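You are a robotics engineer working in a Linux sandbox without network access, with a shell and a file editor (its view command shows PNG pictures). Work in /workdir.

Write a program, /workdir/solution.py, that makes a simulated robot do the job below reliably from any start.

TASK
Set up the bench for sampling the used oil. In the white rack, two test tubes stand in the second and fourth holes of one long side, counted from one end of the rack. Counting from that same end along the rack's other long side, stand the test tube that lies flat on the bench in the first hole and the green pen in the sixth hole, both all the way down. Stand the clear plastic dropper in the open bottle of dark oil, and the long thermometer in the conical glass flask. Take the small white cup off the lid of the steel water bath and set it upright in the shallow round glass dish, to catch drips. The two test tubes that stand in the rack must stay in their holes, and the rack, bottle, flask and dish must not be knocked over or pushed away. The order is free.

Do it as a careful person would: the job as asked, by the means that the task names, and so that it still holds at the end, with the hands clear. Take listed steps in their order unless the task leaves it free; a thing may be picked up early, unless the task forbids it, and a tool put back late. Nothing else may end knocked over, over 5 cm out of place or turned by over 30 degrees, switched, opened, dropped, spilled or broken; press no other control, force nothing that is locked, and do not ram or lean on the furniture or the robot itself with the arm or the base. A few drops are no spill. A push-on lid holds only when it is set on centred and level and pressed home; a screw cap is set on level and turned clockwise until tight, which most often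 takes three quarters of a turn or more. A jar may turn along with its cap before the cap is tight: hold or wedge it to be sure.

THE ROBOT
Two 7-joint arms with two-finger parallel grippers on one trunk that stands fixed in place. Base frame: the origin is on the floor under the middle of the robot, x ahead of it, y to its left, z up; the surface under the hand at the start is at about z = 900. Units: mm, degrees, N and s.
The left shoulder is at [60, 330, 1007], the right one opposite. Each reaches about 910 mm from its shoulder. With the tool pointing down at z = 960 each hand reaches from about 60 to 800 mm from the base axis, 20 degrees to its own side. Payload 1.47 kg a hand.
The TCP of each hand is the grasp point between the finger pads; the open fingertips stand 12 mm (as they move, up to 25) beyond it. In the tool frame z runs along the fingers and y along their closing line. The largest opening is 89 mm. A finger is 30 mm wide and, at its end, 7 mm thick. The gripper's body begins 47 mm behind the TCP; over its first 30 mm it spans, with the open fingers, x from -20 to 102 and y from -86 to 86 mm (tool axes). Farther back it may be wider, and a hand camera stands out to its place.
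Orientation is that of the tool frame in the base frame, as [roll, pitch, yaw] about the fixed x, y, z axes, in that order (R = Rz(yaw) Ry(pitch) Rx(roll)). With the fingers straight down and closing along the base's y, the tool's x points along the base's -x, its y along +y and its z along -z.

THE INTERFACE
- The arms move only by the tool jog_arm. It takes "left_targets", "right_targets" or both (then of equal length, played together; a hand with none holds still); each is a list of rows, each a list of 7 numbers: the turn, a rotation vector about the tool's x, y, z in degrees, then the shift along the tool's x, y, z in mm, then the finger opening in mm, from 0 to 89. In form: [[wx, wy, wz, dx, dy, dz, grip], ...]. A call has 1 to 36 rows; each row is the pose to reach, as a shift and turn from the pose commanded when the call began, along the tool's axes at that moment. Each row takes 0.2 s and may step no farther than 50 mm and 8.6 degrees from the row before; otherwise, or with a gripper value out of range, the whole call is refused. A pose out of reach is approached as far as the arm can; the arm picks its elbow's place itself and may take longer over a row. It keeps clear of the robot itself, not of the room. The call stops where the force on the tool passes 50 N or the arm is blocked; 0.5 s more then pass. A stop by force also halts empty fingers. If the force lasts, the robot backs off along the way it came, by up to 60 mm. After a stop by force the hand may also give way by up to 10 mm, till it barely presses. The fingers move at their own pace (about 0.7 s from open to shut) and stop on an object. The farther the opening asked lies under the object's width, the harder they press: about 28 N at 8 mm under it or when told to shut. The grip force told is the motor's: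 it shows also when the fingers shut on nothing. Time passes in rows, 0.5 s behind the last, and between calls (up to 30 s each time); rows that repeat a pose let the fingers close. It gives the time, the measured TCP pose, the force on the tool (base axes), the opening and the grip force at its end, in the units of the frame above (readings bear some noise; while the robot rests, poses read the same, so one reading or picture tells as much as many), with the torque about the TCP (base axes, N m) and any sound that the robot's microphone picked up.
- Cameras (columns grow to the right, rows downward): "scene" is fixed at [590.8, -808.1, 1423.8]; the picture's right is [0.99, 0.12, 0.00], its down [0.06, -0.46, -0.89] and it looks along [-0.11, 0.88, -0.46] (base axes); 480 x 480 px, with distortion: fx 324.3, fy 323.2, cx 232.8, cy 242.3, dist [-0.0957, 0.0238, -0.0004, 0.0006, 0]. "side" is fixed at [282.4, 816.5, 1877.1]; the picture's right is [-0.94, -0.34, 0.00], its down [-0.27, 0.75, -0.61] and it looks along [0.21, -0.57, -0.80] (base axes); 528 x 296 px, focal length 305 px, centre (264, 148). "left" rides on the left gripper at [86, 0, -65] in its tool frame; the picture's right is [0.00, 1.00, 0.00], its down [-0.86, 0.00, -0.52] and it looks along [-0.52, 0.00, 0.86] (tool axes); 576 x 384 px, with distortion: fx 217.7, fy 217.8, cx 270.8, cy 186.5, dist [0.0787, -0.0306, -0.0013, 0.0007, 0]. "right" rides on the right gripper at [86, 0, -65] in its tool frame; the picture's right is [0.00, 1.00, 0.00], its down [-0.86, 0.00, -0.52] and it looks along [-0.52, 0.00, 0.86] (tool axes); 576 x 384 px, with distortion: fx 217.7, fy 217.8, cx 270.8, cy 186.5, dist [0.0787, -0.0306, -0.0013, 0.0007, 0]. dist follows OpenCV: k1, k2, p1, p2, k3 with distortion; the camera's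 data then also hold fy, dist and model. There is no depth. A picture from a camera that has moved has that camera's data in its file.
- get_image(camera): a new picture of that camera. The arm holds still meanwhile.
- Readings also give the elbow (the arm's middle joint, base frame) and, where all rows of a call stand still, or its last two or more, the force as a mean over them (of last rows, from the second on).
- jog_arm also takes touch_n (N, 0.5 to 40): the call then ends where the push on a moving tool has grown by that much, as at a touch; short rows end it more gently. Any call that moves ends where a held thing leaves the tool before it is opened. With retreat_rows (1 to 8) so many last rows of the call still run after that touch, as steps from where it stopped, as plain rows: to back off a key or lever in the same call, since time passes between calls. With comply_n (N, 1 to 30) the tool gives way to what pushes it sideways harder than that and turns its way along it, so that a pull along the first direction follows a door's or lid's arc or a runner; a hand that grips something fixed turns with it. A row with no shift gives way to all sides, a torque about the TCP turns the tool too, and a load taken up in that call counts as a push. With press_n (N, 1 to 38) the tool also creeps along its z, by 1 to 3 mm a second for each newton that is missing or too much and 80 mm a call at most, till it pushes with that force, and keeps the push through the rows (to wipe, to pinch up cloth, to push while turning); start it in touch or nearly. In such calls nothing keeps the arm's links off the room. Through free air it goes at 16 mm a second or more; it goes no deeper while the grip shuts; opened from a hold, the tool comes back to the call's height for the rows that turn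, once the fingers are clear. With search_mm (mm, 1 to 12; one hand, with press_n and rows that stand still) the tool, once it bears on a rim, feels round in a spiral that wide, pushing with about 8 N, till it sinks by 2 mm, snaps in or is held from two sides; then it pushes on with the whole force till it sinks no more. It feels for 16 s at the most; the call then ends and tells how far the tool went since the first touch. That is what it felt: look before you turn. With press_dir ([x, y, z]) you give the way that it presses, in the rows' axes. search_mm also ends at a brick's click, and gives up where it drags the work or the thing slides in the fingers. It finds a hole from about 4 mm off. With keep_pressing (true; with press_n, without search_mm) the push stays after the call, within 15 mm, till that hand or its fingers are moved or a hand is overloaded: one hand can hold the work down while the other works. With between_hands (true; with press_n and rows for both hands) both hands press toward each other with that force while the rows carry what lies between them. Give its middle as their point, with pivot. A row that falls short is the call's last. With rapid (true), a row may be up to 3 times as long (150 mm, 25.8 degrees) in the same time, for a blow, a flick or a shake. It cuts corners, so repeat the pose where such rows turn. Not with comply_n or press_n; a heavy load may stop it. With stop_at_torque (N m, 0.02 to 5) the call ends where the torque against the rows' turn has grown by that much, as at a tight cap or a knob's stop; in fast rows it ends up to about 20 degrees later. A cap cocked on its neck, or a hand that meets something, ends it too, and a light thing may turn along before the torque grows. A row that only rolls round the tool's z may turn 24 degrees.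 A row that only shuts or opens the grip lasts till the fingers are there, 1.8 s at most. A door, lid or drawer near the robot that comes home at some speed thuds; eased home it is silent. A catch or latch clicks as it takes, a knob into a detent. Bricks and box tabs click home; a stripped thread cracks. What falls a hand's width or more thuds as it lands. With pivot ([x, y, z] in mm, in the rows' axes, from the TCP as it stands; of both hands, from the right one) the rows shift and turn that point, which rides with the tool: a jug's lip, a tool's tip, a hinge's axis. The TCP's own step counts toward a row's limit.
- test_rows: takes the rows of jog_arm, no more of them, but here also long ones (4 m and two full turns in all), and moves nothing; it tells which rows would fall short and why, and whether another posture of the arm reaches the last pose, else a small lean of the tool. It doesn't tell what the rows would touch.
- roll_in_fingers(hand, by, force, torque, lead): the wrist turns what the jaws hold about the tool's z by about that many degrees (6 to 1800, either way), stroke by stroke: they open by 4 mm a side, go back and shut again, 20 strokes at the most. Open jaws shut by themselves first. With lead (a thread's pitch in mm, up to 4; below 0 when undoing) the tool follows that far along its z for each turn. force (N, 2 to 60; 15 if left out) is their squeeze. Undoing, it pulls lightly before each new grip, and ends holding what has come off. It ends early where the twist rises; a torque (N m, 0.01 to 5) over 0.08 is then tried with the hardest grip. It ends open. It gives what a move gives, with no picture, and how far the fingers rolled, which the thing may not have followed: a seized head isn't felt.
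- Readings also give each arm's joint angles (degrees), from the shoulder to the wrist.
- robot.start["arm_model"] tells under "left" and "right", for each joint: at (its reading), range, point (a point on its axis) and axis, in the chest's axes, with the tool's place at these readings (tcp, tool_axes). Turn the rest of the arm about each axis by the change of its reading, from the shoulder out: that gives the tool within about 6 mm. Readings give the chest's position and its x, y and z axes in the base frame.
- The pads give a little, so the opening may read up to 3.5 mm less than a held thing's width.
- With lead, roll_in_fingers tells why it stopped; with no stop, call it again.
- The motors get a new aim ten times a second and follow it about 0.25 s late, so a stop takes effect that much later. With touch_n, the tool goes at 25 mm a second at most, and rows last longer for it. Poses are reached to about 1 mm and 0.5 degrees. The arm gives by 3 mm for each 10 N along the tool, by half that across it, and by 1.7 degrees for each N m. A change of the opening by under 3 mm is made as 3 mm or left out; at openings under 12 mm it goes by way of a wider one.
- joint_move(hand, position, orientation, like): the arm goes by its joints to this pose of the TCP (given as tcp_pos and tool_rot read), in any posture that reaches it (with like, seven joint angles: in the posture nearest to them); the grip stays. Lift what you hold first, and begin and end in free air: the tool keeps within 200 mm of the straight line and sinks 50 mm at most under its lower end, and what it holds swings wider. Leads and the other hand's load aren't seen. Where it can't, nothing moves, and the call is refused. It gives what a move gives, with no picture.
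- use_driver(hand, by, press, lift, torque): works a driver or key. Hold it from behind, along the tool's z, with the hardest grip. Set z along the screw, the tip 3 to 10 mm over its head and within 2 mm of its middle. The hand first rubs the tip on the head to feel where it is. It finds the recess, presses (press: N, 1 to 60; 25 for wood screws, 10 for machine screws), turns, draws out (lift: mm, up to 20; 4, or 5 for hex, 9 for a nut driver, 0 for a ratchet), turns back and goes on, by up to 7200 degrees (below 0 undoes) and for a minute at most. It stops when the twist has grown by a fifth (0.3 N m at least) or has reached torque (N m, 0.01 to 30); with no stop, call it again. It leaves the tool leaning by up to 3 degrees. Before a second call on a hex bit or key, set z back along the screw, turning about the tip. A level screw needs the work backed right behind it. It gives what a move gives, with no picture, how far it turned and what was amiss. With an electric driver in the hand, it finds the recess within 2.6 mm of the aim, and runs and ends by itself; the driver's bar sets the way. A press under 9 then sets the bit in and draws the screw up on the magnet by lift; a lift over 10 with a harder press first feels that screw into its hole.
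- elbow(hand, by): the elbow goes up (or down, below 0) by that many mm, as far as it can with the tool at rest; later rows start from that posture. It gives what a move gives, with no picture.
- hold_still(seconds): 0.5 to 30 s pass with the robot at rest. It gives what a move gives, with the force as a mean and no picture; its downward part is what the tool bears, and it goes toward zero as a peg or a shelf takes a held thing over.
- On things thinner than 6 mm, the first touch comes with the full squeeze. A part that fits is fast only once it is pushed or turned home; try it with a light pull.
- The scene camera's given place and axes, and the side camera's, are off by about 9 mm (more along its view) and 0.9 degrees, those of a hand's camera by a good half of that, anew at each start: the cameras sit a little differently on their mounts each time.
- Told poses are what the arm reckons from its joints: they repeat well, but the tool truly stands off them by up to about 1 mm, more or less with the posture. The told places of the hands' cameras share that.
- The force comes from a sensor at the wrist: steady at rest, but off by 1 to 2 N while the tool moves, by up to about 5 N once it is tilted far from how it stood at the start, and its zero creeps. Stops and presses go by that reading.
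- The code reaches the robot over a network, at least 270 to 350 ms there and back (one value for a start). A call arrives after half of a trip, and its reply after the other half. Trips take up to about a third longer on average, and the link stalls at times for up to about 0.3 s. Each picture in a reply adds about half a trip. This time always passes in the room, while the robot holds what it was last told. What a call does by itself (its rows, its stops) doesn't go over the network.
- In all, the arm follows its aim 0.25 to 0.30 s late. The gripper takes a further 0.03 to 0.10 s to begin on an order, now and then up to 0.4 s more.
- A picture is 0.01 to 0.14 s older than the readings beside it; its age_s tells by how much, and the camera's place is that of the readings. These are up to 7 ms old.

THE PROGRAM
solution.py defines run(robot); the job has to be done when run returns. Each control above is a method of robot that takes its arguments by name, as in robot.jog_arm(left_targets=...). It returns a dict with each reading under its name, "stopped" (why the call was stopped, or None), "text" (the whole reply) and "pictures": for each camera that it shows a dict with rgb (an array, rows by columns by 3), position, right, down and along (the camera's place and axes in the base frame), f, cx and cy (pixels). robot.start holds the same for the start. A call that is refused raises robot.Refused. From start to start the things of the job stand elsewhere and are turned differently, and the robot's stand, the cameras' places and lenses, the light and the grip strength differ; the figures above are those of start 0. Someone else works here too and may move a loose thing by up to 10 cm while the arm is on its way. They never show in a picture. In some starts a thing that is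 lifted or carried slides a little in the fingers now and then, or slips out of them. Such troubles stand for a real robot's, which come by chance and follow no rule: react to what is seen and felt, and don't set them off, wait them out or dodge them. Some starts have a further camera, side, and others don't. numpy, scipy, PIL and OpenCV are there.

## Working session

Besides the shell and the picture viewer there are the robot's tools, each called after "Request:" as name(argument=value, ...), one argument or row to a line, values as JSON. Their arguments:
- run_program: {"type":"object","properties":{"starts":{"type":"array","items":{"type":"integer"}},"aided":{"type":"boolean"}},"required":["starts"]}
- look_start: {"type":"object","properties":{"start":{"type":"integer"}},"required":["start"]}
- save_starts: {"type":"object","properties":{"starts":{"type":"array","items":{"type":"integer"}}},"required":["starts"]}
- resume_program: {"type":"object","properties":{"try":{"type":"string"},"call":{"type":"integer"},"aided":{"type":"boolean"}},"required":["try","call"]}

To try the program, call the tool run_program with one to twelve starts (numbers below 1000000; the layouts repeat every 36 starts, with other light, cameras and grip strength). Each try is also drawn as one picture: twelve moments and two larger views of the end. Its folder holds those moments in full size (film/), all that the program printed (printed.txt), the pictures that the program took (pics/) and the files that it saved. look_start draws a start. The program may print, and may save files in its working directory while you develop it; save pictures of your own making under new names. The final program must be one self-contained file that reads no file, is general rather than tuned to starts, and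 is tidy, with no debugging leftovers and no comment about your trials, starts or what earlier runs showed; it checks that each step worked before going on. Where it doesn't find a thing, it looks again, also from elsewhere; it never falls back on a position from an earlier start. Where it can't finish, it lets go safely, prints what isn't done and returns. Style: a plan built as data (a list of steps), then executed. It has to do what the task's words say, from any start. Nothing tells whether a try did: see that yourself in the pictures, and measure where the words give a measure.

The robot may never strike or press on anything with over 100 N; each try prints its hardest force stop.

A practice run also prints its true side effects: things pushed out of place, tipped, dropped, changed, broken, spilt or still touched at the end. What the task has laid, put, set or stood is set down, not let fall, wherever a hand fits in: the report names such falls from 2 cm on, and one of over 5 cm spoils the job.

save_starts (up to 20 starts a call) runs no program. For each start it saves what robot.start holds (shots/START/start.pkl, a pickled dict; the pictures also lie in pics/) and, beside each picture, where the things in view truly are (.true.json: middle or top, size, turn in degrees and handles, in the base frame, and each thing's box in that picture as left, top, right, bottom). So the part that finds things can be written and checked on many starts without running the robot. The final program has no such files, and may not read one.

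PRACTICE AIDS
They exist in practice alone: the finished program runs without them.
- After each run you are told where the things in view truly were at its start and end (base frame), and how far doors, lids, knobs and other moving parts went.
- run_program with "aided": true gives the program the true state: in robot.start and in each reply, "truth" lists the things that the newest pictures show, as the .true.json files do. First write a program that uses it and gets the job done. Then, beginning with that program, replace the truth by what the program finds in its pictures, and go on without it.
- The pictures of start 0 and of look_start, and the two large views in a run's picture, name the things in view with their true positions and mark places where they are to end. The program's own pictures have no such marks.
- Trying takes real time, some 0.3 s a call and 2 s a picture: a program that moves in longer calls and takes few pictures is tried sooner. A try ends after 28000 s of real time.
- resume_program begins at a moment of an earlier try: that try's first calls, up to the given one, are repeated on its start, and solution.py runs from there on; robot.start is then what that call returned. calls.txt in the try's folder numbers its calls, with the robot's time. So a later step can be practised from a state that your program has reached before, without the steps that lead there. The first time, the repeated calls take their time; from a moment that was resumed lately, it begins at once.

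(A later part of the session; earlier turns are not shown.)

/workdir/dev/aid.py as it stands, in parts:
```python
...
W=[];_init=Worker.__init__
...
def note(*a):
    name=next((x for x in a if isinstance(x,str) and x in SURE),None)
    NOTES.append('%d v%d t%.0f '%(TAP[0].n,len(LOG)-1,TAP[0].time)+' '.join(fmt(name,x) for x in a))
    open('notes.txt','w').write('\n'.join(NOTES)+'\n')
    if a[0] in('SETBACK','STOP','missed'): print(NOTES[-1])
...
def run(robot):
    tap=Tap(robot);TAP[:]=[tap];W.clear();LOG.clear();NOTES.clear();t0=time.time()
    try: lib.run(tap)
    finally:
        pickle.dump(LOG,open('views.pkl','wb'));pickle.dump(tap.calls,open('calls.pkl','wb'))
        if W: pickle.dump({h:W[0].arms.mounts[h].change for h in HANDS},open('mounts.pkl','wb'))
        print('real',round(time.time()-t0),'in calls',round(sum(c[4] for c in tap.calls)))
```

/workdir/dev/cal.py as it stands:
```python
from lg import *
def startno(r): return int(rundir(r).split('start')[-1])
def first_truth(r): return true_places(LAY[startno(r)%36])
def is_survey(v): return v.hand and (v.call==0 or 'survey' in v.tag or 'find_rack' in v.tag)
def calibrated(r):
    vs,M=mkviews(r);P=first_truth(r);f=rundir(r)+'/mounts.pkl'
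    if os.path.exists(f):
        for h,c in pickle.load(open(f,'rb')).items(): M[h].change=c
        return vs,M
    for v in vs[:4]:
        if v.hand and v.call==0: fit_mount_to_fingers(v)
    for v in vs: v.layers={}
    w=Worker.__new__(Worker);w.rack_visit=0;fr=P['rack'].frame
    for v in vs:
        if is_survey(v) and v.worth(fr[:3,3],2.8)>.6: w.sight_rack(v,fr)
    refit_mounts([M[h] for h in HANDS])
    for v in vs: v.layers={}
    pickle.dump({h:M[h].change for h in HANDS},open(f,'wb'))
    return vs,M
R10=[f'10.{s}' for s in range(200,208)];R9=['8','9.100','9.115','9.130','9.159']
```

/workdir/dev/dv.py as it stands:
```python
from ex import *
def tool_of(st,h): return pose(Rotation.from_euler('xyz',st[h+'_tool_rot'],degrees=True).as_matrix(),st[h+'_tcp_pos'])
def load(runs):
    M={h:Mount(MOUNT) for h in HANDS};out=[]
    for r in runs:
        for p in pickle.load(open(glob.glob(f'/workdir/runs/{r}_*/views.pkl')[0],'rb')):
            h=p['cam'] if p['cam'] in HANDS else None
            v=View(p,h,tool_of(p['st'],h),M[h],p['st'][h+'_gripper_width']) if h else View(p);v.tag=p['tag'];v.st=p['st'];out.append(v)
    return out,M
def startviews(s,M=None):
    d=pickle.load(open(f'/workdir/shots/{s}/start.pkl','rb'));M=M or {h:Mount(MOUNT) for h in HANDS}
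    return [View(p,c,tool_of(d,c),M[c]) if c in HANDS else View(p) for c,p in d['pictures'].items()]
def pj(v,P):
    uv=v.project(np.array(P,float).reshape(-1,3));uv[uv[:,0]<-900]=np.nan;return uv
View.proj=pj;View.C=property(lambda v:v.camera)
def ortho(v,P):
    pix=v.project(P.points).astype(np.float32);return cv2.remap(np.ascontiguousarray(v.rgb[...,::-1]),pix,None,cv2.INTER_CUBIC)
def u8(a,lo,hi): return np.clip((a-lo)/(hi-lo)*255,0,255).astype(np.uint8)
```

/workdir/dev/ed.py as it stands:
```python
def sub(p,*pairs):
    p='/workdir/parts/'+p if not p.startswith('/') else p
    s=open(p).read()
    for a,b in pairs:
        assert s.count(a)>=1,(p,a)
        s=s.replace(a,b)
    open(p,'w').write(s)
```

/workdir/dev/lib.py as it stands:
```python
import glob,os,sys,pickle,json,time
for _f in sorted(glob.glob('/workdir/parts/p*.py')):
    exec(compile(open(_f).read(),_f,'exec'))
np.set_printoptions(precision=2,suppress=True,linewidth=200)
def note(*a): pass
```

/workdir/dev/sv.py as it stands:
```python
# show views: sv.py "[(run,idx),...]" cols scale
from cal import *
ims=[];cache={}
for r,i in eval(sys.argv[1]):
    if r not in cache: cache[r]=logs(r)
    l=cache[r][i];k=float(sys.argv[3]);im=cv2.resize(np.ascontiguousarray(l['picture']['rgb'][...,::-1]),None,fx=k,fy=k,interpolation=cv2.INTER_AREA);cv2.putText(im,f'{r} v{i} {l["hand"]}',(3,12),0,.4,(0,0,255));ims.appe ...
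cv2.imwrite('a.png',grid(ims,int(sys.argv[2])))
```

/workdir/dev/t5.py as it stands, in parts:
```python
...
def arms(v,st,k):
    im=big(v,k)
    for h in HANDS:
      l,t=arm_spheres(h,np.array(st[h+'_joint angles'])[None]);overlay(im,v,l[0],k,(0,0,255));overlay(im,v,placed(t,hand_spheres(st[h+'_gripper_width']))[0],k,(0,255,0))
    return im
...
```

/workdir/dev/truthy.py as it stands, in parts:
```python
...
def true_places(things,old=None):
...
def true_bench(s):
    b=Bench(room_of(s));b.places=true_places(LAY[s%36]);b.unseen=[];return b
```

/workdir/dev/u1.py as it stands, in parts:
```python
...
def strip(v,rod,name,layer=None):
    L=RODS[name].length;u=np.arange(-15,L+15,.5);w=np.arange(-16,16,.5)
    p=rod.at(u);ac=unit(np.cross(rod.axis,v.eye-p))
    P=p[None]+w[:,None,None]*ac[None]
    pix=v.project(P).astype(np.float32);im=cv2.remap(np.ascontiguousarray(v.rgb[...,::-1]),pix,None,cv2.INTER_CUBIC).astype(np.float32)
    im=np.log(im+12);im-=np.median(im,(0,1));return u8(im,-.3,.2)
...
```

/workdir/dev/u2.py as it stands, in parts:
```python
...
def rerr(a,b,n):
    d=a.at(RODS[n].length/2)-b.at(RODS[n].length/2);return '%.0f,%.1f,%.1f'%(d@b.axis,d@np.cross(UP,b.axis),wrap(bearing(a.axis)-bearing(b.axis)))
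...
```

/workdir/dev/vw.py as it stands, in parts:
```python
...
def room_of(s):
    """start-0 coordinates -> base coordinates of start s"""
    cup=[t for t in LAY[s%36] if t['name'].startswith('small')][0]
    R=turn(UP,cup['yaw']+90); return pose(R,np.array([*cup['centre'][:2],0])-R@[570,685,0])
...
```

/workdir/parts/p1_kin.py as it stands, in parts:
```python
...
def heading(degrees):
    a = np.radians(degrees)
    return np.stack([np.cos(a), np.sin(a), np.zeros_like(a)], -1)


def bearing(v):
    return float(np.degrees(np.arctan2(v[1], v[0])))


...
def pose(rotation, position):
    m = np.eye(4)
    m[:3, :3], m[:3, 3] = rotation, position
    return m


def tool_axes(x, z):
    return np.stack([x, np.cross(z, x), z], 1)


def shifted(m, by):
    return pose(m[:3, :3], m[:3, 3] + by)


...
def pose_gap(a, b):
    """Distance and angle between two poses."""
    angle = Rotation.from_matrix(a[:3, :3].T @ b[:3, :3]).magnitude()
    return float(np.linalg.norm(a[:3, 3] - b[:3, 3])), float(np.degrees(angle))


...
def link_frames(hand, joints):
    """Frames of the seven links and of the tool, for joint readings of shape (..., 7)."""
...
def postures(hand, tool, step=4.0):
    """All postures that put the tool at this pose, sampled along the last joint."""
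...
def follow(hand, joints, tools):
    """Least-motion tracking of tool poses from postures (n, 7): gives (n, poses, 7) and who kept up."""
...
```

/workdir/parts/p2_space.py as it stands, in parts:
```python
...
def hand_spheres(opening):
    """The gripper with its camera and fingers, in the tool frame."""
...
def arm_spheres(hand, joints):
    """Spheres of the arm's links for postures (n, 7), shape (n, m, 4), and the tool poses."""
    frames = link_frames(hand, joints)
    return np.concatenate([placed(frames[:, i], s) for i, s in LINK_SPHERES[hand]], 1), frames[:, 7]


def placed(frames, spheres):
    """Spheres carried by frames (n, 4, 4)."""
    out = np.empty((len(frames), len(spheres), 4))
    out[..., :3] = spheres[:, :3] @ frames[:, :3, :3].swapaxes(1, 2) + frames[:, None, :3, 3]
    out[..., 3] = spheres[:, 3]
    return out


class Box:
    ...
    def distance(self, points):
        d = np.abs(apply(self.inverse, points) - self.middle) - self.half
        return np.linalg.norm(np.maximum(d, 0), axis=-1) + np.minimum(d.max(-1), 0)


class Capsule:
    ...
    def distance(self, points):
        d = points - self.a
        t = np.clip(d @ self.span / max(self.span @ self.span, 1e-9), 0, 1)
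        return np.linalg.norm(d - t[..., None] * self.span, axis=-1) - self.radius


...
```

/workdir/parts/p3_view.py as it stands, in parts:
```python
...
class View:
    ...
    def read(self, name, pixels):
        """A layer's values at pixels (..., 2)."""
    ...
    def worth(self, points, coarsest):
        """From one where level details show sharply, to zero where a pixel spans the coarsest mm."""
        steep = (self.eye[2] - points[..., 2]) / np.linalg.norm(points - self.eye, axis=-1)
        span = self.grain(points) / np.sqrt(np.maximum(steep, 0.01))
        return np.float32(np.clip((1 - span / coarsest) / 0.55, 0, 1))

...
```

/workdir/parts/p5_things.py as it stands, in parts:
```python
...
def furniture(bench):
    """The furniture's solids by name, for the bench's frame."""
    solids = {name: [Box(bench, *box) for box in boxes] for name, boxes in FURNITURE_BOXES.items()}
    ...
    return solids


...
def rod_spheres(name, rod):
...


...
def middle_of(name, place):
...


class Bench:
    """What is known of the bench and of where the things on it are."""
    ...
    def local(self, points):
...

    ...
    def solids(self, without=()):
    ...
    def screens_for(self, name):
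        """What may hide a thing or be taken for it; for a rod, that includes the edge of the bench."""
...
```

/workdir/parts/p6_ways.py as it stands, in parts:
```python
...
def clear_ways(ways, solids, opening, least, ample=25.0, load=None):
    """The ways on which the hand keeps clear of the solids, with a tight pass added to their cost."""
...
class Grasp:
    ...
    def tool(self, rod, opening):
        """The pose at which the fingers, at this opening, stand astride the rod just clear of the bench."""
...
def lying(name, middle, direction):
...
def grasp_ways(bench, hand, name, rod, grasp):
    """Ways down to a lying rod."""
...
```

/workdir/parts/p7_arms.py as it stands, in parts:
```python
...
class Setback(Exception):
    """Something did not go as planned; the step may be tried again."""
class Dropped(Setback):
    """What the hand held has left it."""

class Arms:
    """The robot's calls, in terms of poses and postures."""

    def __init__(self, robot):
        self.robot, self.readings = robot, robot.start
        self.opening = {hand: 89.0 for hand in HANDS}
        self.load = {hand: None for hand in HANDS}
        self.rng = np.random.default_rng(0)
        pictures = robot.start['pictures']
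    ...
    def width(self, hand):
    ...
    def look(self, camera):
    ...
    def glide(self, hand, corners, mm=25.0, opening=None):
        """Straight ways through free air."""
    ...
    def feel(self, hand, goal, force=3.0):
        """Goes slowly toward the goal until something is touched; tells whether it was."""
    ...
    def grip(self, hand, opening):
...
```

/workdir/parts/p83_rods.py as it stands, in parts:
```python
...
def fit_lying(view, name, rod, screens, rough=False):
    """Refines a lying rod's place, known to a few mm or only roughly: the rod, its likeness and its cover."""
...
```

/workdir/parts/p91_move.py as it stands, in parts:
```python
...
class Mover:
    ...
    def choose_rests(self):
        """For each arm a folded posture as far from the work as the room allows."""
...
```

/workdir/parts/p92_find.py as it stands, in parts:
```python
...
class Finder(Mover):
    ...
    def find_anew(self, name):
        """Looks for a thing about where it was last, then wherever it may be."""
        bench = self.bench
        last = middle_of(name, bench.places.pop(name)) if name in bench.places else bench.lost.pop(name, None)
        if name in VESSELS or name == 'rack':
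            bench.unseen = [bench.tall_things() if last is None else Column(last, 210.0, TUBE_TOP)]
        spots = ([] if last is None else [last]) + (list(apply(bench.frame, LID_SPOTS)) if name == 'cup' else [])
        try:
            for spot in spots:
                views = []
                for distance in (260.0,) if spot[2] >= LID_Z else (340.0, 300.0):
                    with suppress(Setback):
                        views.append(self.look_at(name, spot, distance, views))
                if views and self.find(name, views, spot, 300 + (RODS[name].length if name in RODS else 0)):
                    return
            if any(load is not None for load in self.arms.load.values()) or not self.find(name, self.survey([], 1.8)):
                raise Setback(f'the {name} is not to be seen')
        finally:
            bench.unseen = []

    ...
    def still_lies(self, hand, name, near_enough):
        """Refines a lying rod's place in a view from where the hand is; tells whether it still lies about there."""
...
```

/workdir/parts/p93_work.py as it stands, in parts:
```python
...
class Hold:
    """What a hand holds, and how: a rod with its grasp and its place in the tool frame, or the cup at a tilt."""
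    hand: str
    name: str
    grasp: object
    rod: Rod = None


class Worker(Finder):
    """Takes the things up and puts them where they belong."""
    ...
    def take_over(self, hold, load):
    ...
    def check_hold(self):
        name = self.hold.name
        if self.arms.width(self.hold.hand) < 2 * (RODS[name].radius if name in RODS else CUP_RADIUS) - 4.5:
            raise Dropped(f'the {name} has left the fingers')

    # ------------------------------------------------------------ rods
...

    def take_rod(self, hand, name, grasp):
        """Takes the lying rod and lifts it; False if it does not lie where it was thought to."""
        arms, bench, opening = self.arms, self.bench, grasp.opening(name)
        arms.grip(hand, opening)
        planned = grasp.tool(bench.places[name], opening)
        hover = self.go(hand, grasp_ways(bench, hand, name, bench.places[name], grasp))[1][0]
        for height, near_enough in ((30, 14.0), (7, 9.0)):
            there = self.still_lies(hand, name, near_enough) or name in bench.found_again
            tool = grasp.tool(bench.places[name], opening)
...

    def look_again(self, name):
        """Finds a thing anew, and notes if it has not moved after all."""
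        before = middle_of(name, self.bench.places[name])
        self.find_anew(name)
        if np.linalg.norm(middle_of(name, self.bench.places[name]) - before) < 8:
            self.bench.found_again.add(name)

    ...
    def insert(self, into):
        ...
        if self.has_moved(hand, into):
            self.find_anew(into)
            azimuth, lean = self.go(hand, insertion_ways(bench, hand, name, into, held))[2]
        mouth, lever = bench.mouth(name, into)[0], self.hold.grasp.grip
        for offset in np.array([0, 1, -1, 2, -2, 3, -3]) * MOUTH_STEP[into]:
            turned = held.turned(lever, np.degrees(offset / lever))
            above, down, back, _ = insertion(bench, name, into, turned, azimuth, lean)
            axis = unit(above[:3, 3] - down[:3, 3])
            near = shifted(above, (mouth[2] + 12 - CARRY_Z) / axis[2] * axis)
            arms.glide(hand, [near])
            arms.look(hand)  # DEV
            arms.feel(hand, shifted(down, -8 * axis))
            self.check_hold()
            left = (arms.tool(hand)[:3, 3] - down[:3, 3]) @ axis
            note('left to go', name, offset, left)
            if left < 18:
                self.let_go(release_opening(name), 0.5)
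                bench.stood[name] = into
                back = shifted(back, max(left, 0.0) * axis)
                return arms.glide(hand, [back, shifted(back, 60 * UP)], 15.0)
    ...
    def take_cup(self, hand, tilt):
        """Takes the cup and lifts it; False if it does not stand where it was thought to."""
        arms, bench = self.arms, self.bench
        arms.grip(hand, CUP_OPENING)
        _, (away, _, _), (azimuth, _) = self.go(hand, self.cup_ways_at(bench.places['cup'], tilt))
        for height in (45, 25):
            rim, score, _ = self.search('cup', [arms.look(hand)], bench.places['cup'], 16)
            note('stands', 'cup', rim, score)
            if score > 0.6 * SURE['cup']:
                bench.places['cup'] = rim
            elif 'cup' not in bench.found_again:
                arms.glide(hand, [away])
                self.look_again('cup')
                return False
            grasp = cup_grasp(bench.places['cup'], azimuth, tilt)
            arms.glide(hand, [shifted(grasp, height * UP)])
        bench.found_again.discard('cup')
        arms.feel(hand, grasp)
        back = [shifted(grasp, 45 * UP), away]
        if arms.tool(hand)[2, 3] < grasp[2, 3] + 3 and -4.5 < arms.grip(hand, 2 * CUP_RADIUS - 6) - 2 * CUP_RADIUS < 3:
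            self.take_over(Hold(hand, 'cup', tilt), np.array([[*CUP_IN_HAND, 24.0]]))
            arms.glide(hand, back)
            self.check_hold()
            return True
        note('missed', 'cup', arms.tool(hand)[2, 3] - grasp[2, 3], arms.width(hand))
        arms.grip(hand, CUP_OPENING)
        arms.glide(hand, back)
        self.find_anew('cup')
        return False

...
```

```bash
cd /workdir/dev; cat ed.py; cat > e1.py <<'E'
from ed import sub
sub('p92_find',
("""SURE = {'bottle': 0.28, 'flask': 0.32, 'dish': 0.3, 'pen': 0.55, 'thermometer': 0.45, 'dropper': 0.45, 'test tube': 0.36,
        'cup': 0.42, 'rack': 0.3}
""","""SURE = {'bottle': 0.28, 'flask': 0.3, 'dish': 0.3, 'pen': 0.55, 'thermometer': 0.45, 'dropper': 0.45, 'test tube': 0.36,
        'cup': 0.3, 'rack': 0.3}
"""),
('''    def still_lies(self, hand, name, near_enough):
        """Refines a lying rod's place in a view from where the hand is; tells whether it still lies about there."""
        rod, half = self.bench.places[name], RODS[name].length / 2
        seen, score, cover = fit_lying(self.arms.look(hand), name, rod, self.bench.screens_for(name))
        off = np.linalg.norm(seen.at(half) - rod.at(half))
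        note('lies', name, seen, score, cover, off)
        if cover < 0.3:
            return True
        if score / cover < (0.4 if name == 'test tube' else 0.8) * SURE[name] or off > near_enough:
            return False
        self.bench.places[name] = seen
        return True
''','''    def seen_lying(self, view, name):
        """A rod as the view shows it at about its known place, or None if it does not lie there."""
        rod, screens = self.bench.places[name], self.bench.screens_for(name)
        seen, score, cover = fit_lying(view, name, rod, screens)
        if cover < 0.3:
            return rod
        slid, rival, rival_cover = fit_lying(view, name, rod, screens, True)
        has_slid = np.linalg.norm(slid.foot - seen.foot) > 18 and rival / (rival_cover + 0.1) > score / (cover + 0.1) + 0.08
        note('lies', name, seen, score / cover, slid, rival / (rival_cover + 1e-3))
        return None if has_slid or score / cover < 0.7 * SURE[name] else seen
'''))
E
python e1.py; cat > u8.py <<'E'
from cal import *
from u2 import rerr
rng=np.random.default_rng(0)
tot={}
for r in eval(sys.argv[1]):
    vs,M=calibrated(r);T=first_truth(r);B=Bench(room_of(startno(r)));B.places.update(T);out=[]
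    w=Worker.__new__(Worker);w.bench=B;seen=set()
    for i,v in enumerate(vs):
        if not(v.hand and ('still_lies' in v.tag or 'take_rod' in v.tag.split()[-3:])and v.load is None and 'look_at' not in v.tag): continue
        P=true_places(v.truth);n=min([n for n in RODS if n in P],key=lambda n:Capsule(P[n].foot,P[n].at(RODS[n].length),0).distance(v.tool[:3,3]*[1,1,0]+[0,0,905]))
        low=v.tool[2,3]<990
        if (n,low) in seen: continue
        seen.add((n,low))
        B.places.update({k:P[k] for k in RODS if k in P})
        t=P[n];m=middle_of(n,t);B.places[n]=lying(n,m+rng.uniform(-3,3,3),bearing(t.axis)+rng.uniform(-1.5,1.5))
        rod=w.seen_lying(v,n);f=[]
        for a,d in((0.,55),(180.,55),(0.,30),(180.,30),(50.,55),(230.,55),(90.,20)):
            B.places[n]=lying(n,m+d*heading(a+bearing(t.axis)),bearing(t.axis));f.append(w.seen_lying(v,n) is not None)
        out.append(f'{n[:3]}{"L" if low else "H"} {rerr(rod,t,n) if rod else "NONE v%d"%i}'+(' FP'+''.join('01'[x] for x in f) if any(f) else ''))
    print(r,' | '.join(out),flush=True)
E
time python u8.py "['11.300','11.301','11.302','11.305']+R9"
```

```text
def sub(p,*pairs):
    p='/workdir/parts/'+p if not p.startswith('/') else p
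    s=open(p).read()
    for a,b in pairs:
        assert s.count(a)>=1,(p,a)
        s=s.replace(a,b)
    open(p,'w').write(s)Traceback (most recent call last):
  File "/workdir/dev/e1.py", line 2, in <module>
    sub('p92_find',
    ~~~^^^^^^^^^^^^
    ("""SURE = {'bottle': 0.28, 'flask': 0.32, 'dish': 0.3, 'pen': 0.55, 'thermometer': 0.45, 'dropper': 0.45, 'test tube': 0.36,
    ^^^^^^^^^^^^^^^^^^^^^^^^^^^^^^^^^^^^^^^^^^^^^^^^^^^^^^^^^^^^^^^^^^^^^^^^^^^^^^^^^^^^^^^^^^^^^^^^^^^^^^^^^^^^^^^^^^^^^^^^^^^^^
    ...<25 lines>...
            return None if has_slid or score / cover < 0.7 * SURE[name] else seen
            ^^^^^^^^^^^^^^^^^^^^^^^^^^^^^^^^^^^^^^^^^^^^^^^^^^^^^^^^^^^^^^^^^^^^^
    '''))
    ^^^^^
  File "/workdir/dev/ed.py", line 3, in sub
    s=open(p).read()
      ~~~~^^^
FileNotFoundError: [Errno 2] No such file or directory: '/workdir/parts/p92_find'
Traceback (most recent call last):
  File "/workdir/dev/u8.py", line 16, in <module>
    rod=w.seen_lying(v,n);f=[]
        ^^^^^^^^^^^^
AttributeError: 'Worker' object has no attribute 'seen_lying'

real	0m0.509s
user	0m0.620s
sys	0m0.071s
```

```bash
cd /workdir/dev; sed -i "s|    p='/workdir/parts/'+p if not p.startswith('/') else p|    p='/workdir/parts/'+p.removesuffix('.py')+'.py' if not p.startswith('/') else p|" ed.py; python e1.py; time python u8.py "['11.300','11.301','11.302','11.305']+R9"
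```

```text
11.300 tesH 1,2.0,-0.6 | tesL 2,3.5,-2.3 | theH 2,-2.1,-0.7 | penH -0,0.1,-0.0 FP0001000 | penL -3,-0.7,0.4 FP0001011 | droH -2,2.4,1.0 FP0001000 | droL 6,0.7,-0.0 FP1010111 | theL 1,1.3,-0.3 FP0000010
11.301 tesH -1,1.0,-0.6 | tesL -1,0.8,-1.0 | penH -2,-2.1,0.1 FP0001000 | penL -1,-2.1,-0.3 FP0001010 | droH -1,0.5,0.1 FP0001000 | droL -1,0.4,0.4 FP0010010 | theH 2,0.3,-0.1 | theL 2,0.3,-0.2 FP0000100
11.302 tesH -1,-1.1,-0.2 | tesL -1,-4.3,2.8 FP0001010 | penH -1,-0.2,-0.2 FP0011100 | penL -2,-1.0,-0.8 FP0001100 | droH -0,-0.4,0.3 FP0010000 | droL -4,-0.9,0.4 FP0000111 | theH 1,-0.6,0.2 FP0001000 | theL -2,-1.2,0.2 FP0011100
11.305 tesH 1,0.6,-0.5 | tesL 1,0.6,-0.2 FP1001010 | penH -2,-0.9,0.3 FP0001000 | penL -5,-1.0,0.2 FP0001011 | droH -2,-0.2,1.5 FP0011000 | droL -2,-0.4,1.6 FP0001000 | theH 1,0.5,0.2 | theL 1,1.0,0.2 FP0001100
8 tesH 1,1.5,0.2 | penH -2,-1.6,-0.3 FP0001000 | droH -1,1.1,-1.0 FP0001010 | theH 2,-0.7,-0.0
9.100 tesH -0,2.6,0.1 | penH -2,-0.6,-0.4 FP0001000 | droH -3,1.3,-0.6 FP0001000 | theH 5,0.9,-0.1 FP0010000
9.115 tesH -0,-0.8,-0.1 FP0100000 | penH 1,-1.4,-0.5 FP0011000 | droH -0,-0.2,0.0 FP0001000 | theH 1,-0.7,-0.6
9.130 tesH 1,-0.1,-0.2 | penH -0,-0.8,0.5 FP0011000 | droH -1,-0.4,1.2 FP0001000 | theH 2,0.1,0.4
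9.159 tesH 1,-1.0,0.8 | penH -3,-1.6,-1.3 FP0001000 | droH -3,-0.3,-0.0 FP0001000 | theH 2,0.3,-0.5
real	0m44.320s
user	0m43.663s
sys	0m1.682s
```

```bash
cd /workdir/dev; cat > e2.py <<'E'
from ed import sub
import re
sub('p92_find',
('''        seen, score, cover = fit_lying(view, name, rod, screens)
        if cover < 0.3:
            return rod
        slid, rival, rival_cover = fit_lying(view, name, rod, screens, True)
        has_slid = np.linalg.norm(slid.foot - seen.foot) > 18 and rival / (rival_cover + 0.1) > score / (cover + 0.1) + 0.08
        note('lies', name, seen, score / cover, slid, rival / (rival_cover + 1e-3))
        return None if has_slid or score / cover < 0.7 * SURE[name] else seen
''','''        seen, score, cover = fit_lying(view, name, rod, screens)
        if cover < 0.3:
            return rod
        slid = fit_lying(view, name, rod, screens, True)
        if slid[1] / (slid[2] + 0.1) > score / (cover + 0.1) + 0.04:
            seen, score, cover = slid
        note('lies', name, seen, score / cover)
        return seen if score / cover > 0.7 * SURE[name] else None
'''),
("raise Setback(f'the {name} is not to be seen')","raise Missing(f'the {name} is not to be seen')"))
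sub('p7_arms',('''class Arms:''','''class Missing(Setback):
    """A thing is nowhere to be seen."""


class Arms:'''))
s=open('/workdir/parts/p93_work.py').read()
a=s.index('    def take_rod(');b=s.index('    def look_again(')
s=s[:a]+'''    def come_over(self, hand, name, grasp, hover):
        """Comes down from the hover, looking on the way; gives the pose to grip at, or None if the rod lies elsewhere."""
        arms, bench, opening = self.arms, self.bench, grasp.opening(name)
        planned = grasp.tool(bench.places[name], opening)
        seen = self.seen_lying(arms.look(hand), name)
        if seen is None and name not in bench.found_again:
            return self.look_again(name)
        rod = bench.places[name] = seen or bench.places[name]
        tool = grasp.tool(rod, opening)
        distance, angle = pose_gap(tool, planned)
        way = (0, [hover, shifted(tool, 30 * UP), tool])
        if distance > 20 or angle > 8 or not clear_ways([way], bench.solids((name, 'bench')), opening, 1.0):
            return None
        arms.glide(hand, way[1][1:2])
        seen = self.seen_lying(arms.look(hand), name)
        if (seen is None or np.linalg.norm(seen.at(grasp.grip) - rod.at(grasp.grip)) > 20) and name not in bench.found_again:
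            arms.glide(hand, [hover])
            return self.look_again(name)
        arms.glide(hand, [shifted(tool, 7 * UP)])
        return tool

    def take_rod(self, hand, name, grasp):
        """Takes the lying rod and lifts it; False if it does not lie where it was thought to."""
        arms, bench, kind, opening = self.arms, self.bench, RODS[name], grasp.opening(name)
        arms.grip(hand, opening)
        hover = self.go(hand, grasp_ways(bench, hand, name, bench.places[name], grasp))[1][0]
        tool = self.come_over(hand, name, grasp, hover)
        if tool is None:
            return False
        bench.found_again.discard(name)
        arms.feel(hand, shifted(tool, -5 * UP))
        landed, back = arms.tool(hand), [shifted(tool, 30 * UP), hover]
        if landed[2, 3] - tool[2, 3] < 2.5:
            seat, snug = shifted(landed, TIP_ROOM * UP), 2 * kind.radius + 4
            if grasp.roll:
                arms.jog(hand, [seat] * 2, [snug] * 2)
                seat = shifted(seat, grasp.tool(bench.places[name], snug)[:3, 3] - tool[:3, 3])
            arms.jog(hand, [seat] * 3, [arms.opening[hand], 0.0, 0.0])
            note('grip', name, landed[2, 3] - tool[2, 3], arms.width(hand))
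            if (2 * kind.radius - 4 if grasp.grip in kind.grips else 4.0) < arms.width(hand) < 2 * kind.radius + 4:
                held = grasp.held(name, bench.places[name])
                self.take_over(Hold(hand, name, grasp, arms.width(hand), held), rod_spheres(name, held))
                arms.glide(hand, back)
                self.check_hold()
                return True
            arms.grip(hand, opening)
        note('missed', name, landed[2, 3] - tool[2, 3])
        arms.glide(hand, back)
        self.find_anew(name)
        return False

'''+s[b:]
open('/workdir/parts/p93_work.py','w').write(s)
sub('p93_work',
("""    grasp: object
    rod""","""    grasp: object
    width: float
    rod"""),
("""        name = self.hold.name
        if self.arms.width(self.hold.hand) < 2 * (RODS[name].radius if name in RODS else CUP_RADIUS) - 4.5:
            raise Dropped(f'the {name} has left the fingers')
""","""        if self.arms.width(self.hold.hand) < max(self.hold.width - 4.0, 0.5 * self.hold.width) - (self.hold.rod is not None) * 2:
            raise Dropped(f'the {self.hold.name} has left the fingers')
"""),
("Hold(hand, 'cup', tilt)","Hold(hand, 'cup', tilt, arms.width(hand))"),
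("mouth[2] + 12 - CARRY_Z","mouth[2] + 18 - CARRY_Z"),
("arms.feel(hand, shifted(down, -8 * axis))","arms.feel(hand, shifted(down, -20 * axis))"),
)
E
python e2.py; cat dry.py | head -80; cat dr.sh; cat truthy.py
```

```text
# kinematic stand-in for the robot, to check the planning
from aid import *
import aid
class Dry:
    class Refused(Exception): pass
    def __init__(s,n):
        s.start=pickle.load(open(f'/workdir/shots/{n}/start.pkl','rb'));s.start['truth']=LAY[n];s.q={h:np.array(s.start[h+'_joint angles']) for h in HANDS};s.w={h:89 for h in HANDS};s.t=0;s.last={}
    def rd(s,st=None):
        r={'time':round(s.t),'stopped':st}
        for h in HANDS:
            T=link_frames(h,s.q[h])[7]
            with warnings.catch_warnings():
                warnings.simplefilter('ignore');e=Rotation.from_matrix(T[:3,:3]).as_euler('xyz',degrees=True)
            r.update({h+'_tcp_pos':T[:3,3],h+'_tool_rot':e,h+'_joint angles':s.q[h],h+'_gripper_width':s.w[h],h+'_wrist_force':[0,0,0]})
        return r
    def get_image(s,camera): return {'pictures':{camera:s.start['pictures'][camera]}}
    def joint_move(s,hand,position,orientation,like): s.t+=1.3+np.abs(s.q[hand]-like).max()/45;s.q[hand]=np.array(like);return s.rd()
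    def jog_arm(s,touch_n=None,**k):
        (key,rows),=k.items();h=key.split('_')[0];T=link_frames(h,s.q[h])[7];rows=np.array(rows)
        if touch_n and len(rows)>2: rows=rows[:-1]
        tr,ok=follow(h,[s.q[h]],[T@pose(Rotation.from_rotvec(r[:3],degrees=True).as_matrix(),r[3:6]) for r in rows]);s.q[h]=tr[0,-1];s.t+=.8+.2*len(rows)
        if not ok[0]: print('  follow not ok',s.q[h].round())
        s.w[h]=rows[-1,6] if rows[-1,6]>12 else {7:16,3:12,4:13,2:11}.get(round(rows[-1,6]),0);return s.rd()
def upd(s,names):
    for n in names: s.bench.places.setdefault(n,s.known[n])
Aided.update=upd
if __name__=='__main__':
  os.makedirs('/tmp/dry',exist_ok=True);os.chdir('/tmp/dry')
  for n in eval(sys.argv[1]):
    if n==11: continue
    aid.start_no=lambda:n;print('==',n,flush=True);run(Dry(n))
export OMP_NUM_THREADS=1; (timeout 570 python ${3:-dry.py} "$1" > o1.txt 2>&1 &  timeout 570 python ${3:-dry.py} "$2" > o2.txt 2>&1; wait); cat o1.txt o2.txt | grep -v "left to go\|^ t \|cup width" | sed 's/Grasp(grip=//; s/pitch=//; s/camera_at_foot=//; s/Rod(foot.*//; s/\(\.[0-9]\)[0-9]*/\1/g; s/, False//; s/, roll=0.0)//; s/ in calls 0//' | tr '\n' '|' | sed 's/==/\n/g'
from dv import *
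NAMES={'pen':'pen','dropper':'dropper','lab thermometer':'thermometer','used engine oil bottle':'bottle','conical flask':'flask','petri dish':'dish','small white cup':'cup','test tube rack':'rack'}
def tdir(t):
    return heading(t['yaw'])*np.cos(np.radians(t['tilt']))+UP*np.sin(np.radians(t['tilt']))
def true_rod(name,t):
    d=tdir(t)*(1 if name in('test tube','thermometer') else -1)
    return Rod(np.array(t['centre'])-d*RODS[name].length/2,d)
def true_places(things,old=None):
    P=dict(old or {});rk=[np.array(t['top']) for t in things if t['name']=='rk'];st=[]
    for t in things:
        n=NAMES.get(t['name'])
        if t['name']=='test tube':
            if abs(t['tilt'])<45 : n='test tube'
            else: st.append(np.array(t['centre']))
        if n in RODS: P[n]=true_rod(n,t)
        elif n in VESSELS: P[n]=np.r_[t['centre'][:2],VESSELS[n].rim_z]
        elif n=='cup': P[n]=np.r_[t['centre'][:2],t['foot_top_z'][1]]
    if len(rk)==2 and len(st)>=2 and 'rack' not in P:
        mid=(rk[0]+rk[1])/2;u=unit(rk[1]-rk[0]);m=np.mean(st[:2],0)
        if (m-mid)@u>0: u=-u
        n=np.cross(UP,u);side=int(np.sign((m-mid)@n))
        P['rack']=Rack(pose(turn(UP,bearing(u)),np.r_[(mid+16*side*n)[:2],HOLE_LEVEL]),side)
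    return P
def true_bench(s):
    b=Bench(room_of(s));b.places=true_places(LAY[s%36]);b.unseen=[];return b
```

```bash
cd /workdir/dev; cat > e3.py <<'E'
from ed import sub
sub('p93_work',
("""    grasp: object
    width: float
""","""    grasp: object
"""),
("""max(self.hold.width - 4.0, 0.5 * self.hold.width) - (self.hold.rod is not None) * 2:""","""(3.0 if self.hold.rod else 2 * CUP_RADIUS - 4.5):"""),
("Hold(hand, 'cup', tilt, arms.width(hand))","Hold(hand, 'cup', tilt)"),
("grasp, arms.width(hand), held)","grasp, held)"))
E
python e3.py
cat > dry.py <<'E'
# kinematic stand-in for the robot, with the truth for eyes, to check the planning
from aid import *
import aid
class Dry:
    class Refused(Exception): pass
    def __init__(s,n):
        s.start=pickle.load(open(f'/workdir/shots/{n}/start.pkl','rb'));s.start['truth']=LAY[n];s.q={h:np.array(s.start[h+'_joint angles']) for h in HANDS};s.w={h:89 for h in HANDS};s.t=0;s.last={}
    def rd(s,st=None):
        r={'time':round(s.t),'stopped':st}
        for h in HANDS:
            T=link_frames(h,s.q[h])[7]
            with warnings.catch_warnings():
                warnings.simplefilter('ignore');e=Rotation.from_matrix(T[:3,:3]).as_euler('xyz',degrees=True)
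            r.update({h+'_tcp_pos':T[:3,3],h+'_tool_rot':e,h+'_joint angles':s.q[h],h+'_gripper_width':s.w[h],h+'_wrist_force':[0,0,0]})
        return r
    def hold_still(s,seconds): return s.rd()
    def get_image(s,camera): return {'pictures':{camera:s.start['pictures'][camera]}}
    def joint_move(s,hand,position,orientation,like): s.t+=1.3+np.abs(s.q[hand]-like).max()/45;s.q[hand]=np.array(like);return s.rd()
    def jog_arm(s,touch_n=None,**k):
        (key,rows),=k.items();h=key.split('_')[0];T=link_frames(h,s.q[h])[7];rows=np.array(rows)
        if touch_n and len(rows)>2: rows=rows[:-(1 if not(W[0].hold and W[0].hold.rod and len(rows)>20) else 7)]
        tr,ok=follow(h,[s.q[h]],[T@pose(Rotation.from_rotvec(r[:3],degrees=True).as_matrix(),r[3:6]) for r in rows]);s.q[h]=tr[0,-1];s.t+=.8+.2*len(rows)
        if not ok[0]: lib.note('follow not ok',str(s.q[h].round()))
        g=rows[-1,6];s.w[h]=29 if g==24 else g if g>12 else 13;return s.rd()
K={}
def search(s,name,views,centre=None,size=None):
    p=s.bench.places.get(name,K[name])
    if name=='cup' and centre is not None and np.linalg.norm((centre-p)[:2])>np.max(size)/2+5: return centre,0.,1.
    sees=max(float(v.worth(middle_of(name,p),3.6)*(v.sees(middle_of(name,p)))) for v in views)
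    return p,.8*(sees>.3),1.
Worker.search=search
Worker.sight=lambda s,n,v,z:(s.bench.places[n],.8)
Worker.seen_lying=lambda s,v,n:s.bench.places[n]
Worker.sight_rack=lambda s,v,f:True
lib.search_ring=lambda *a:(None,.8);lib.standing_likeness=lambda *a:.8
lib.fit_mount_to_fingers=lambda v:None;lib.refit_mounts=lambda m:{}
lib.search_rack=lambda *a:(K['rack'].frame,.8);lib.find_standing_tubes=lambda *a:(K['rack'],.8)
lib.find_bench=lambda *a:K['room']
def quick(s):
    s.bench=Bench(K['room']);s.choose_rests();s.bench.unseen=[];s.bench.places.update({k:v for k,v in K.items() if k not in('room','cup')})
if __name__=='__main__':
  os.makedirs(f'/tmp/dry{os.getpid()}',exist_ok=True);os.chdir(f'/tmp/dry{os.getpid()}')
  if 'q' in os.environ.get('M',''): Worker.get_bearings=quick
  if 'c' in os.environ.get('M',''): lib.PLAN[:]=[p for p in lib.PLAN if p.thing=='cup']
  for n in eval(sys.argv[1]):
    if n==11: continue
    K.clear();K.update(true_places(LAY[n]),room=room_of(n))
    aid.start_no=lambda:n;print('==',n,flush=True);run(Dry(n))
    print(' '.join('['+' '.join(x.split()[3:])+']' for x in NOTES if re.search(os.environ.get('G','grasp|shift|cup (l|r|N)|follow'),x)),NOTES[-1].split()[1:3],flush=True)
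E
sed -i '2i import re' dry.py
cat > dr.sh <<'E'
export OMP_NUM_THREADS=1; (timeout 570 python dry.py "$1" > o1.txt 2>&1 &  timeout 570 python dry.py "$2" > o2.txt 2>&1; wait); cat o1.txt o2.txt | sed 's/ in calls 0//; s/test tube/tube/g; s/thermometer/ther/g; s/dropper/drop/g; s/grasp //g' | tr '\n' '|' | sed 's/==/\n/g'
E
M=qc bash dr.sh "[26,0,15]" "[32,21,16]"
```

```text
 26|3 v4 t8 SETBACK Setback there is no way to take the cup|3 v4 t8 SETBACK Setback there is no way to take the cup|3 v4 t8 SETBACK Setback there is no way to take the cup|3 v4 t8 SETBACK Setback there is no way to take the cup|Not done: the cup in the dish (there is no way to take the cup).|real 1|[cup None None] [cup None None] [cup None None] [cup None None] ['v4', 't8']|
 0|real 3|[cup left 45] ['v9', 't43']|
 15|real 4|[cup left 45] ['v9', 't40']|
 32|6 v4 t13 SETBACK Setback there is no way to take the cup|6 v4 t13 SETBACK Setback there is no way to take the cup|6 v4 t13 SETBACK Setback there is no way to take the cup|6 v4 t13 SETBACK Setback there is no way to take the cup|Not done: the cup in the dish (there is no way to take the cup).|real 2|[cup None None] [cup None None] [cup None None] [cup None None] ['v4', 't13']|
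 21|real 3|[cup left -30] ['v9', 't47']|
 16|real 4|[cup left -30] ['v9', 't52']|
```

```bash
cd /workdir/dev; cat > c1.py <<'E'
from truthy import *
for n in range(36):
    if n==11: continue
    B=true_bench(n);c=B.places['cup'];d=B.places['dish']
    print(n,'yaw %.0f'%bearing(B.frame[:3,0]),c.round(),B.local(c)[:2].round(),'dist %.0f'%np.linalg.norm(c-SHOULDER['left']),'dish',d[:2].round(),end=' | ' if n%2==0 else '\n')
E
python c1.py; python - <<'E'
import cv2,numpy as np
ims=[cv2.imread(f'/workdir/shots/26/pics/'+f) for f in sorted(__import__('os').listdir('/workdir/shots/26/pics')) if f.endswith('png')]
ims=[cv2.resize(i,None,fx=400/i.shape[0],fy=400/i.shape[0]) for i in ims]
cv2.imwrite('/workdir/dev/a.png',np.hstack(ims[:3]))
E
```

```text
0 yaw 0 [ 570.  685. 1208.] [570. 685.] dist 653 dish [392. 487.] | 1 yaw 0 [ 570.  635. 1208.] [570. 685.] dist 627 dish [406. 265.]
2 yaw 0 [ 620.  635. 1208.] [570. 685.] dist 669 dish [433. 209.] | 3 yaw 0 [ 570.  585. 1208.] [570. 685.] dist 605 dish [427. 144.]
4 yaw 0 [ 570.  585. 1208.] [570. 685.] dist 605 dish [360. 411.] | 5 yaw 0 [ 570.  585. 1208.] [570. 685.] dist 605 dish [412. 121.]
6 yaw 0 [ 620.  685. 1208.] [570. 685.] dist 693 dish [523. 248.] | 7 yaw 0 [ 669.  635. 1208.] [570. 685.] dist 710 dish [545. 163.]
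8 yaw 0 [ 620.  635. 1208.] [570. 685.] dist 669 dish [435. 413.] | 9 yaw 0 [ 569.  635. 1208.] [570. 685.] dist 627 dish [380. 270.]
10 yaw 0 [ 620.  635. 1208.] [570. 685.] dist 669 dish [459. 392.] | 12 yaw 0 [ 620.  635. 1208.] [570. 685.] dist 669 dish [413. 433.] | 13 yaw 0 [ 620.  685. 1208.] [570. 685.] dist 693 dish [405. 430.]
14 yaw 0 [ 619.  585. 1208.] [570. 685.] dist 646 dish [443. 390.] | 15 yaw 45 [  60.  816. 1208.] [570. 685.] dist 526 dish [ 66. 542.]
16 yaw 45 [ -11.  887. 1208.] [570. 685.] dist 596 dish [240. 442.] | 17 yaw 0 [ 620.  635. 1208.] [570. 685.] dist 669 dish [596. 159.]
18 yaw 0 [ 620.  635. 1208.] [570. 685.] dist 669 dish [417. 321.] | 19 yaw 0 [ 620.  585. 1208.] [570. 685.] dist 647 dish [449. 203.]
20 yaw 0 [ 470.  785. 1208.] [570. 685.] dist 645 dish [266. 623.] | 21 yaw 0 [ 619.  335. 1208.] [570. 685.] dist 594 dish [413. 175.]
22 yaw 0 [ 619.  685. 1208.] [570. 685.] dist 692 dish [436. 417.] | 23 yaw 0 [ 620.  685. 1208.] [570. 685.] dist 693 dish [426. 455.]
24 yaw 0 [ 570.  635. 1208.] [570. 685.] dist 627 dish [439. 168.] | 25 yaw 0 [ 569.  585. 1208.] [570. 685.] dist 604 dish [410. 346.]
26 yaw -45 [ 852.  -24. 1208.] [570. 685.] dist 890 dish [542. -59.] | 27 yaw 0 [ 570.  585. 1208.] [570. 685.] dist 605 dish [361. 213.]
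28 yaw 0 [ 569.  635. 1208.] [570. 685.] dist 627 dish [525. 134.] | 29 yaw 0 [ 620.  685. 1208.] [570. 685.] dist 693 dish [432. 433.]
30 yaw 0 [ 670.  635. 1208.] [570. 685.] dist 711 dish [492. 354.] | 31 yaw 0 [ 619.  635. 1208.] [570. 685.] dist 668 dish [485. 165.]
32 yaw -45 [ 887.  -60. 1208.] [570. 685.] dist 936 dish [630. -67.] | 33 yaw 0 [ 670.  635. 1208.] [570. 685.] dist 711 dish [564. 185.]
34 yaw 0 [ 520.  835. 1208.] [570. 685.] dist 712 dish [388. 305.] | 35 yaw 0 [ 570.  635. 1208.] [570. 685.] dist 627 dish [352. 202.]
```

View /workdir/dev/a.png

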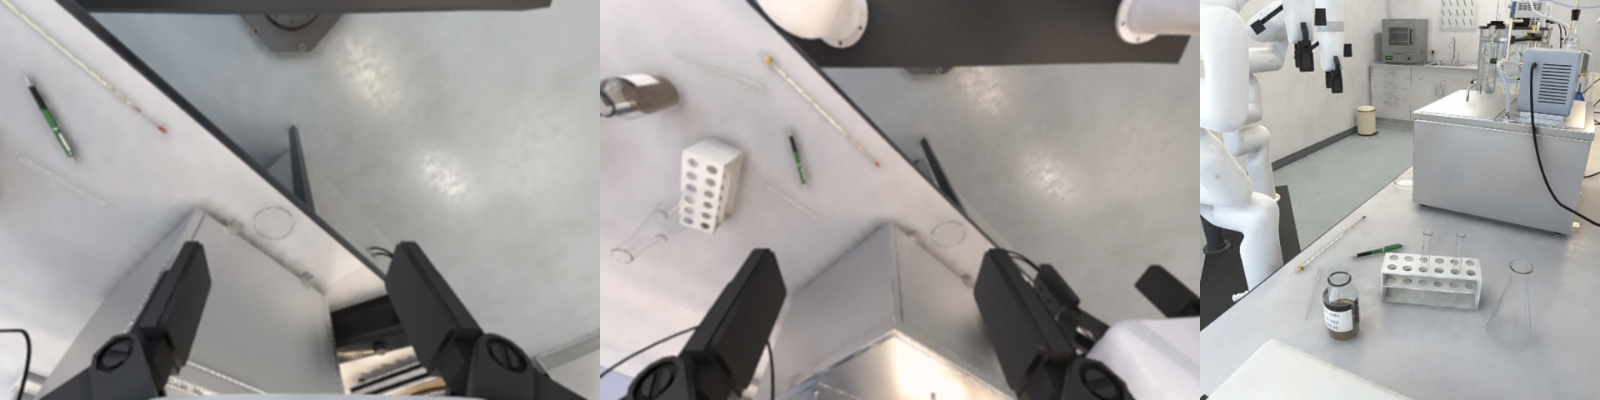

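```bash
cd /workdir/dev; cat > c2.py <<'E'
from truthy import *
for n in(26,32):
  B=true_bench(n);c=B.places['cup'];yaw=bearing(B.frame[:3,0])
  S=B.solids(('cup',));S2=B.solids(('cup','bath'));lid=B.furniture['bath']
  for h in HANDS:
   for beyond in(10,5):
    print(n,h,'tip beyond',beyond,'straight',round(bearing(c-SHOULDER[h])-yaw))
    for tilt in range(40,86,5):
        row=''
        for az in range(-10,130,7):
            cs,sn=np.cos(np.radians(tilt)),np.sin(np.radians(tilt));R=tool_axes(cs*heading(az+yaw)+sn*UP,sn*heading(az+yaw)-cs*UP)
            T=pose(R,c-R@[0,0,TIP-beyond]);q=postures(h,T,2.)
            if not len(q): row+='   .';continue
            sp=placed(T[None],hand_spheres(40.));g=min(gap(sp,S2)[0],gap(sp,lid)[0])
            row+='%4d'%min(g,gap(arm_spheres(h,q)[0][:,BASE_COLUMN:],S).max())
        if row.strip('. '): print(tilt,row)
print('  ',''.join('%4d'%a for a in range(-10,130,7)))
E
python c2.py; python sv.py "[('11.302',49),('11.302',50),('11.300',43),('11.305',103)]" 2 1.2
```

```text
26 left tip beyond 10 straight 21
65    .   .   . -10 -14 -16   .   .   .   .   .   .   .   .   .   .   .   .   .   .
70    .   .  -5 -10 -15 -19 -15  -9   .   .   .   .   .   .   .   .   .   .   .   .
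75    . -15 -15 -16 -17 -19 -17 -17 -18   .   .   .   .   .   .   .   .   .   .   .
80  -22 -21 -21 -23 -26 -28 -28 -28 -28 -29   .   .   .   .   .   .   .   .   .   .
85  -25 -23 -23 -25 -29 -34 -38 -38 -38 -38   .   .   .   .   .   .   .   .   .   .
26 left tip beyond 5 straight 21
65    .   .   .  -8 -11 -13 -13   .   .   .   .   .   .   .   .   .   .   .   .   .
70    .  -2  -5  -8 -12 -16 -17 -12   .   .   .   .   .   .   .   .   .   .   .   .
75    . -10 -10 -12 -14 -16 -20 -16 -16   .   .   .   .   .   .   .   .   .   .   .
80  -17 -16 -16 -18 -22 -27 -27 -27 -27 -27   .   .   .   .   .   .   .   .   .   .
85  -20 -18 -18 -20 -24 -29 -37 -38 -38 -38   .   .   .   .   .   .   .   .   .   .
26 right tip beyond 10 straight 66
60    .   .   .   .   .   .   .   .   .  -2  -3 -10 -23   .   .   .   .   .   .   .
65    .   .   .   .   .   .   .   .  -8  -9  -9 -10 -24 -26 -12   .   .   .   .   .
70    .   .   .   .   .   .   .  -9 -14 -16 -16 -16 -16 -17 -15 -16   .   .   .   .
75    .   .   .   .   .   . -17 -17 -18 -23 -23 -23 -23 -29 -24 -24 -40   .   .   .
80    .   .   .   .   .   . -28 -28 -28 -29 -29 -31 -34 -40 -37 -37 -41   .   .   .
85    .   .   .   .   . -34 -38 -38 -38 -38 -38 -38 -43 -45 -46 -48 -54   .   .   .
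26 right tip beyond 5 straight 66
60    .   .   .   .   .   .   .   .   .   0   0  -8 -20 -23   .   .   .   .   .   .
65    .   .   .   .   .   .   .   .  -5  -7  -7  -9 -23 -28 -13   .   .   .   .   .
70    .   .   .   .   .   .   . -12 -10 -14 -14 -14 -17 -19 -14 -15   .   .   .   .
75    .   .   .   .   .   . -20 -16 -16 -21 -21 -21 -22 -26 -23 -21 -30   .   .   .
80    .   .   .   .   .   . -27 -27 -27 -27 -27 -31 -33 -39 -34 -34 -39   .   .   .
85    .   .   .   .   . -29 -37 -38 -38 -38 -38 -38 -43 -44 -43 -45 -51 -80   .   .
32 left tip beyond 10 straight 20
32 left tip beyond 5 straight 20
32 right tip beyond 10 straight 63
65    .   .   .   .   .   .   .   .   .   .  -9 -10   .   .   .   .   .   .   .   .
70    .   .   .   .   .   .   .   . -14 -16 -16 -16 -16 -21   .   .   .   .   .   .
75    .   .   .   .   .   .   . -17 -18 -23 -23 -24 -29 -35 -39   .   .   .   .   .
80    .   .   .   .   .   . -28 -28 -28 -29 -29 -31 -35 -48 -47   .   .   .   .   .
85    .   .   .   .   .   . -38 -38 -38 -38 -38 -38 -43 -46 -56 -65   .   .   .   .
32 right tip beyond 5 straight 63
65    .   .   .   .   .   .   .   .   .  -7  -7  -9 -23   .   .   .   .   .   .   .
70    .   .   .   .   .   .   .   . -10 -14 -14 -14 -17 -19   .   .   .   .   .   .
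75    .   .   .   .   .   .   . -16 -16 -21 -21 -21 -27 -31 -33   .   .   .   .   .
80    .   .   .   .   .   . -27 -27 -27 -27 -27 -31 -33 -45 -43 -56   .   .   .   .
85    .   .   .   .   .   . -37 -38 -38 -38 -38 -38 -43 -44 -53 -59   .   .   .   .
    -10  -3   4  11  18  25  32  39  46  53  60  67  74  81  88  95 102 109 116 123
```

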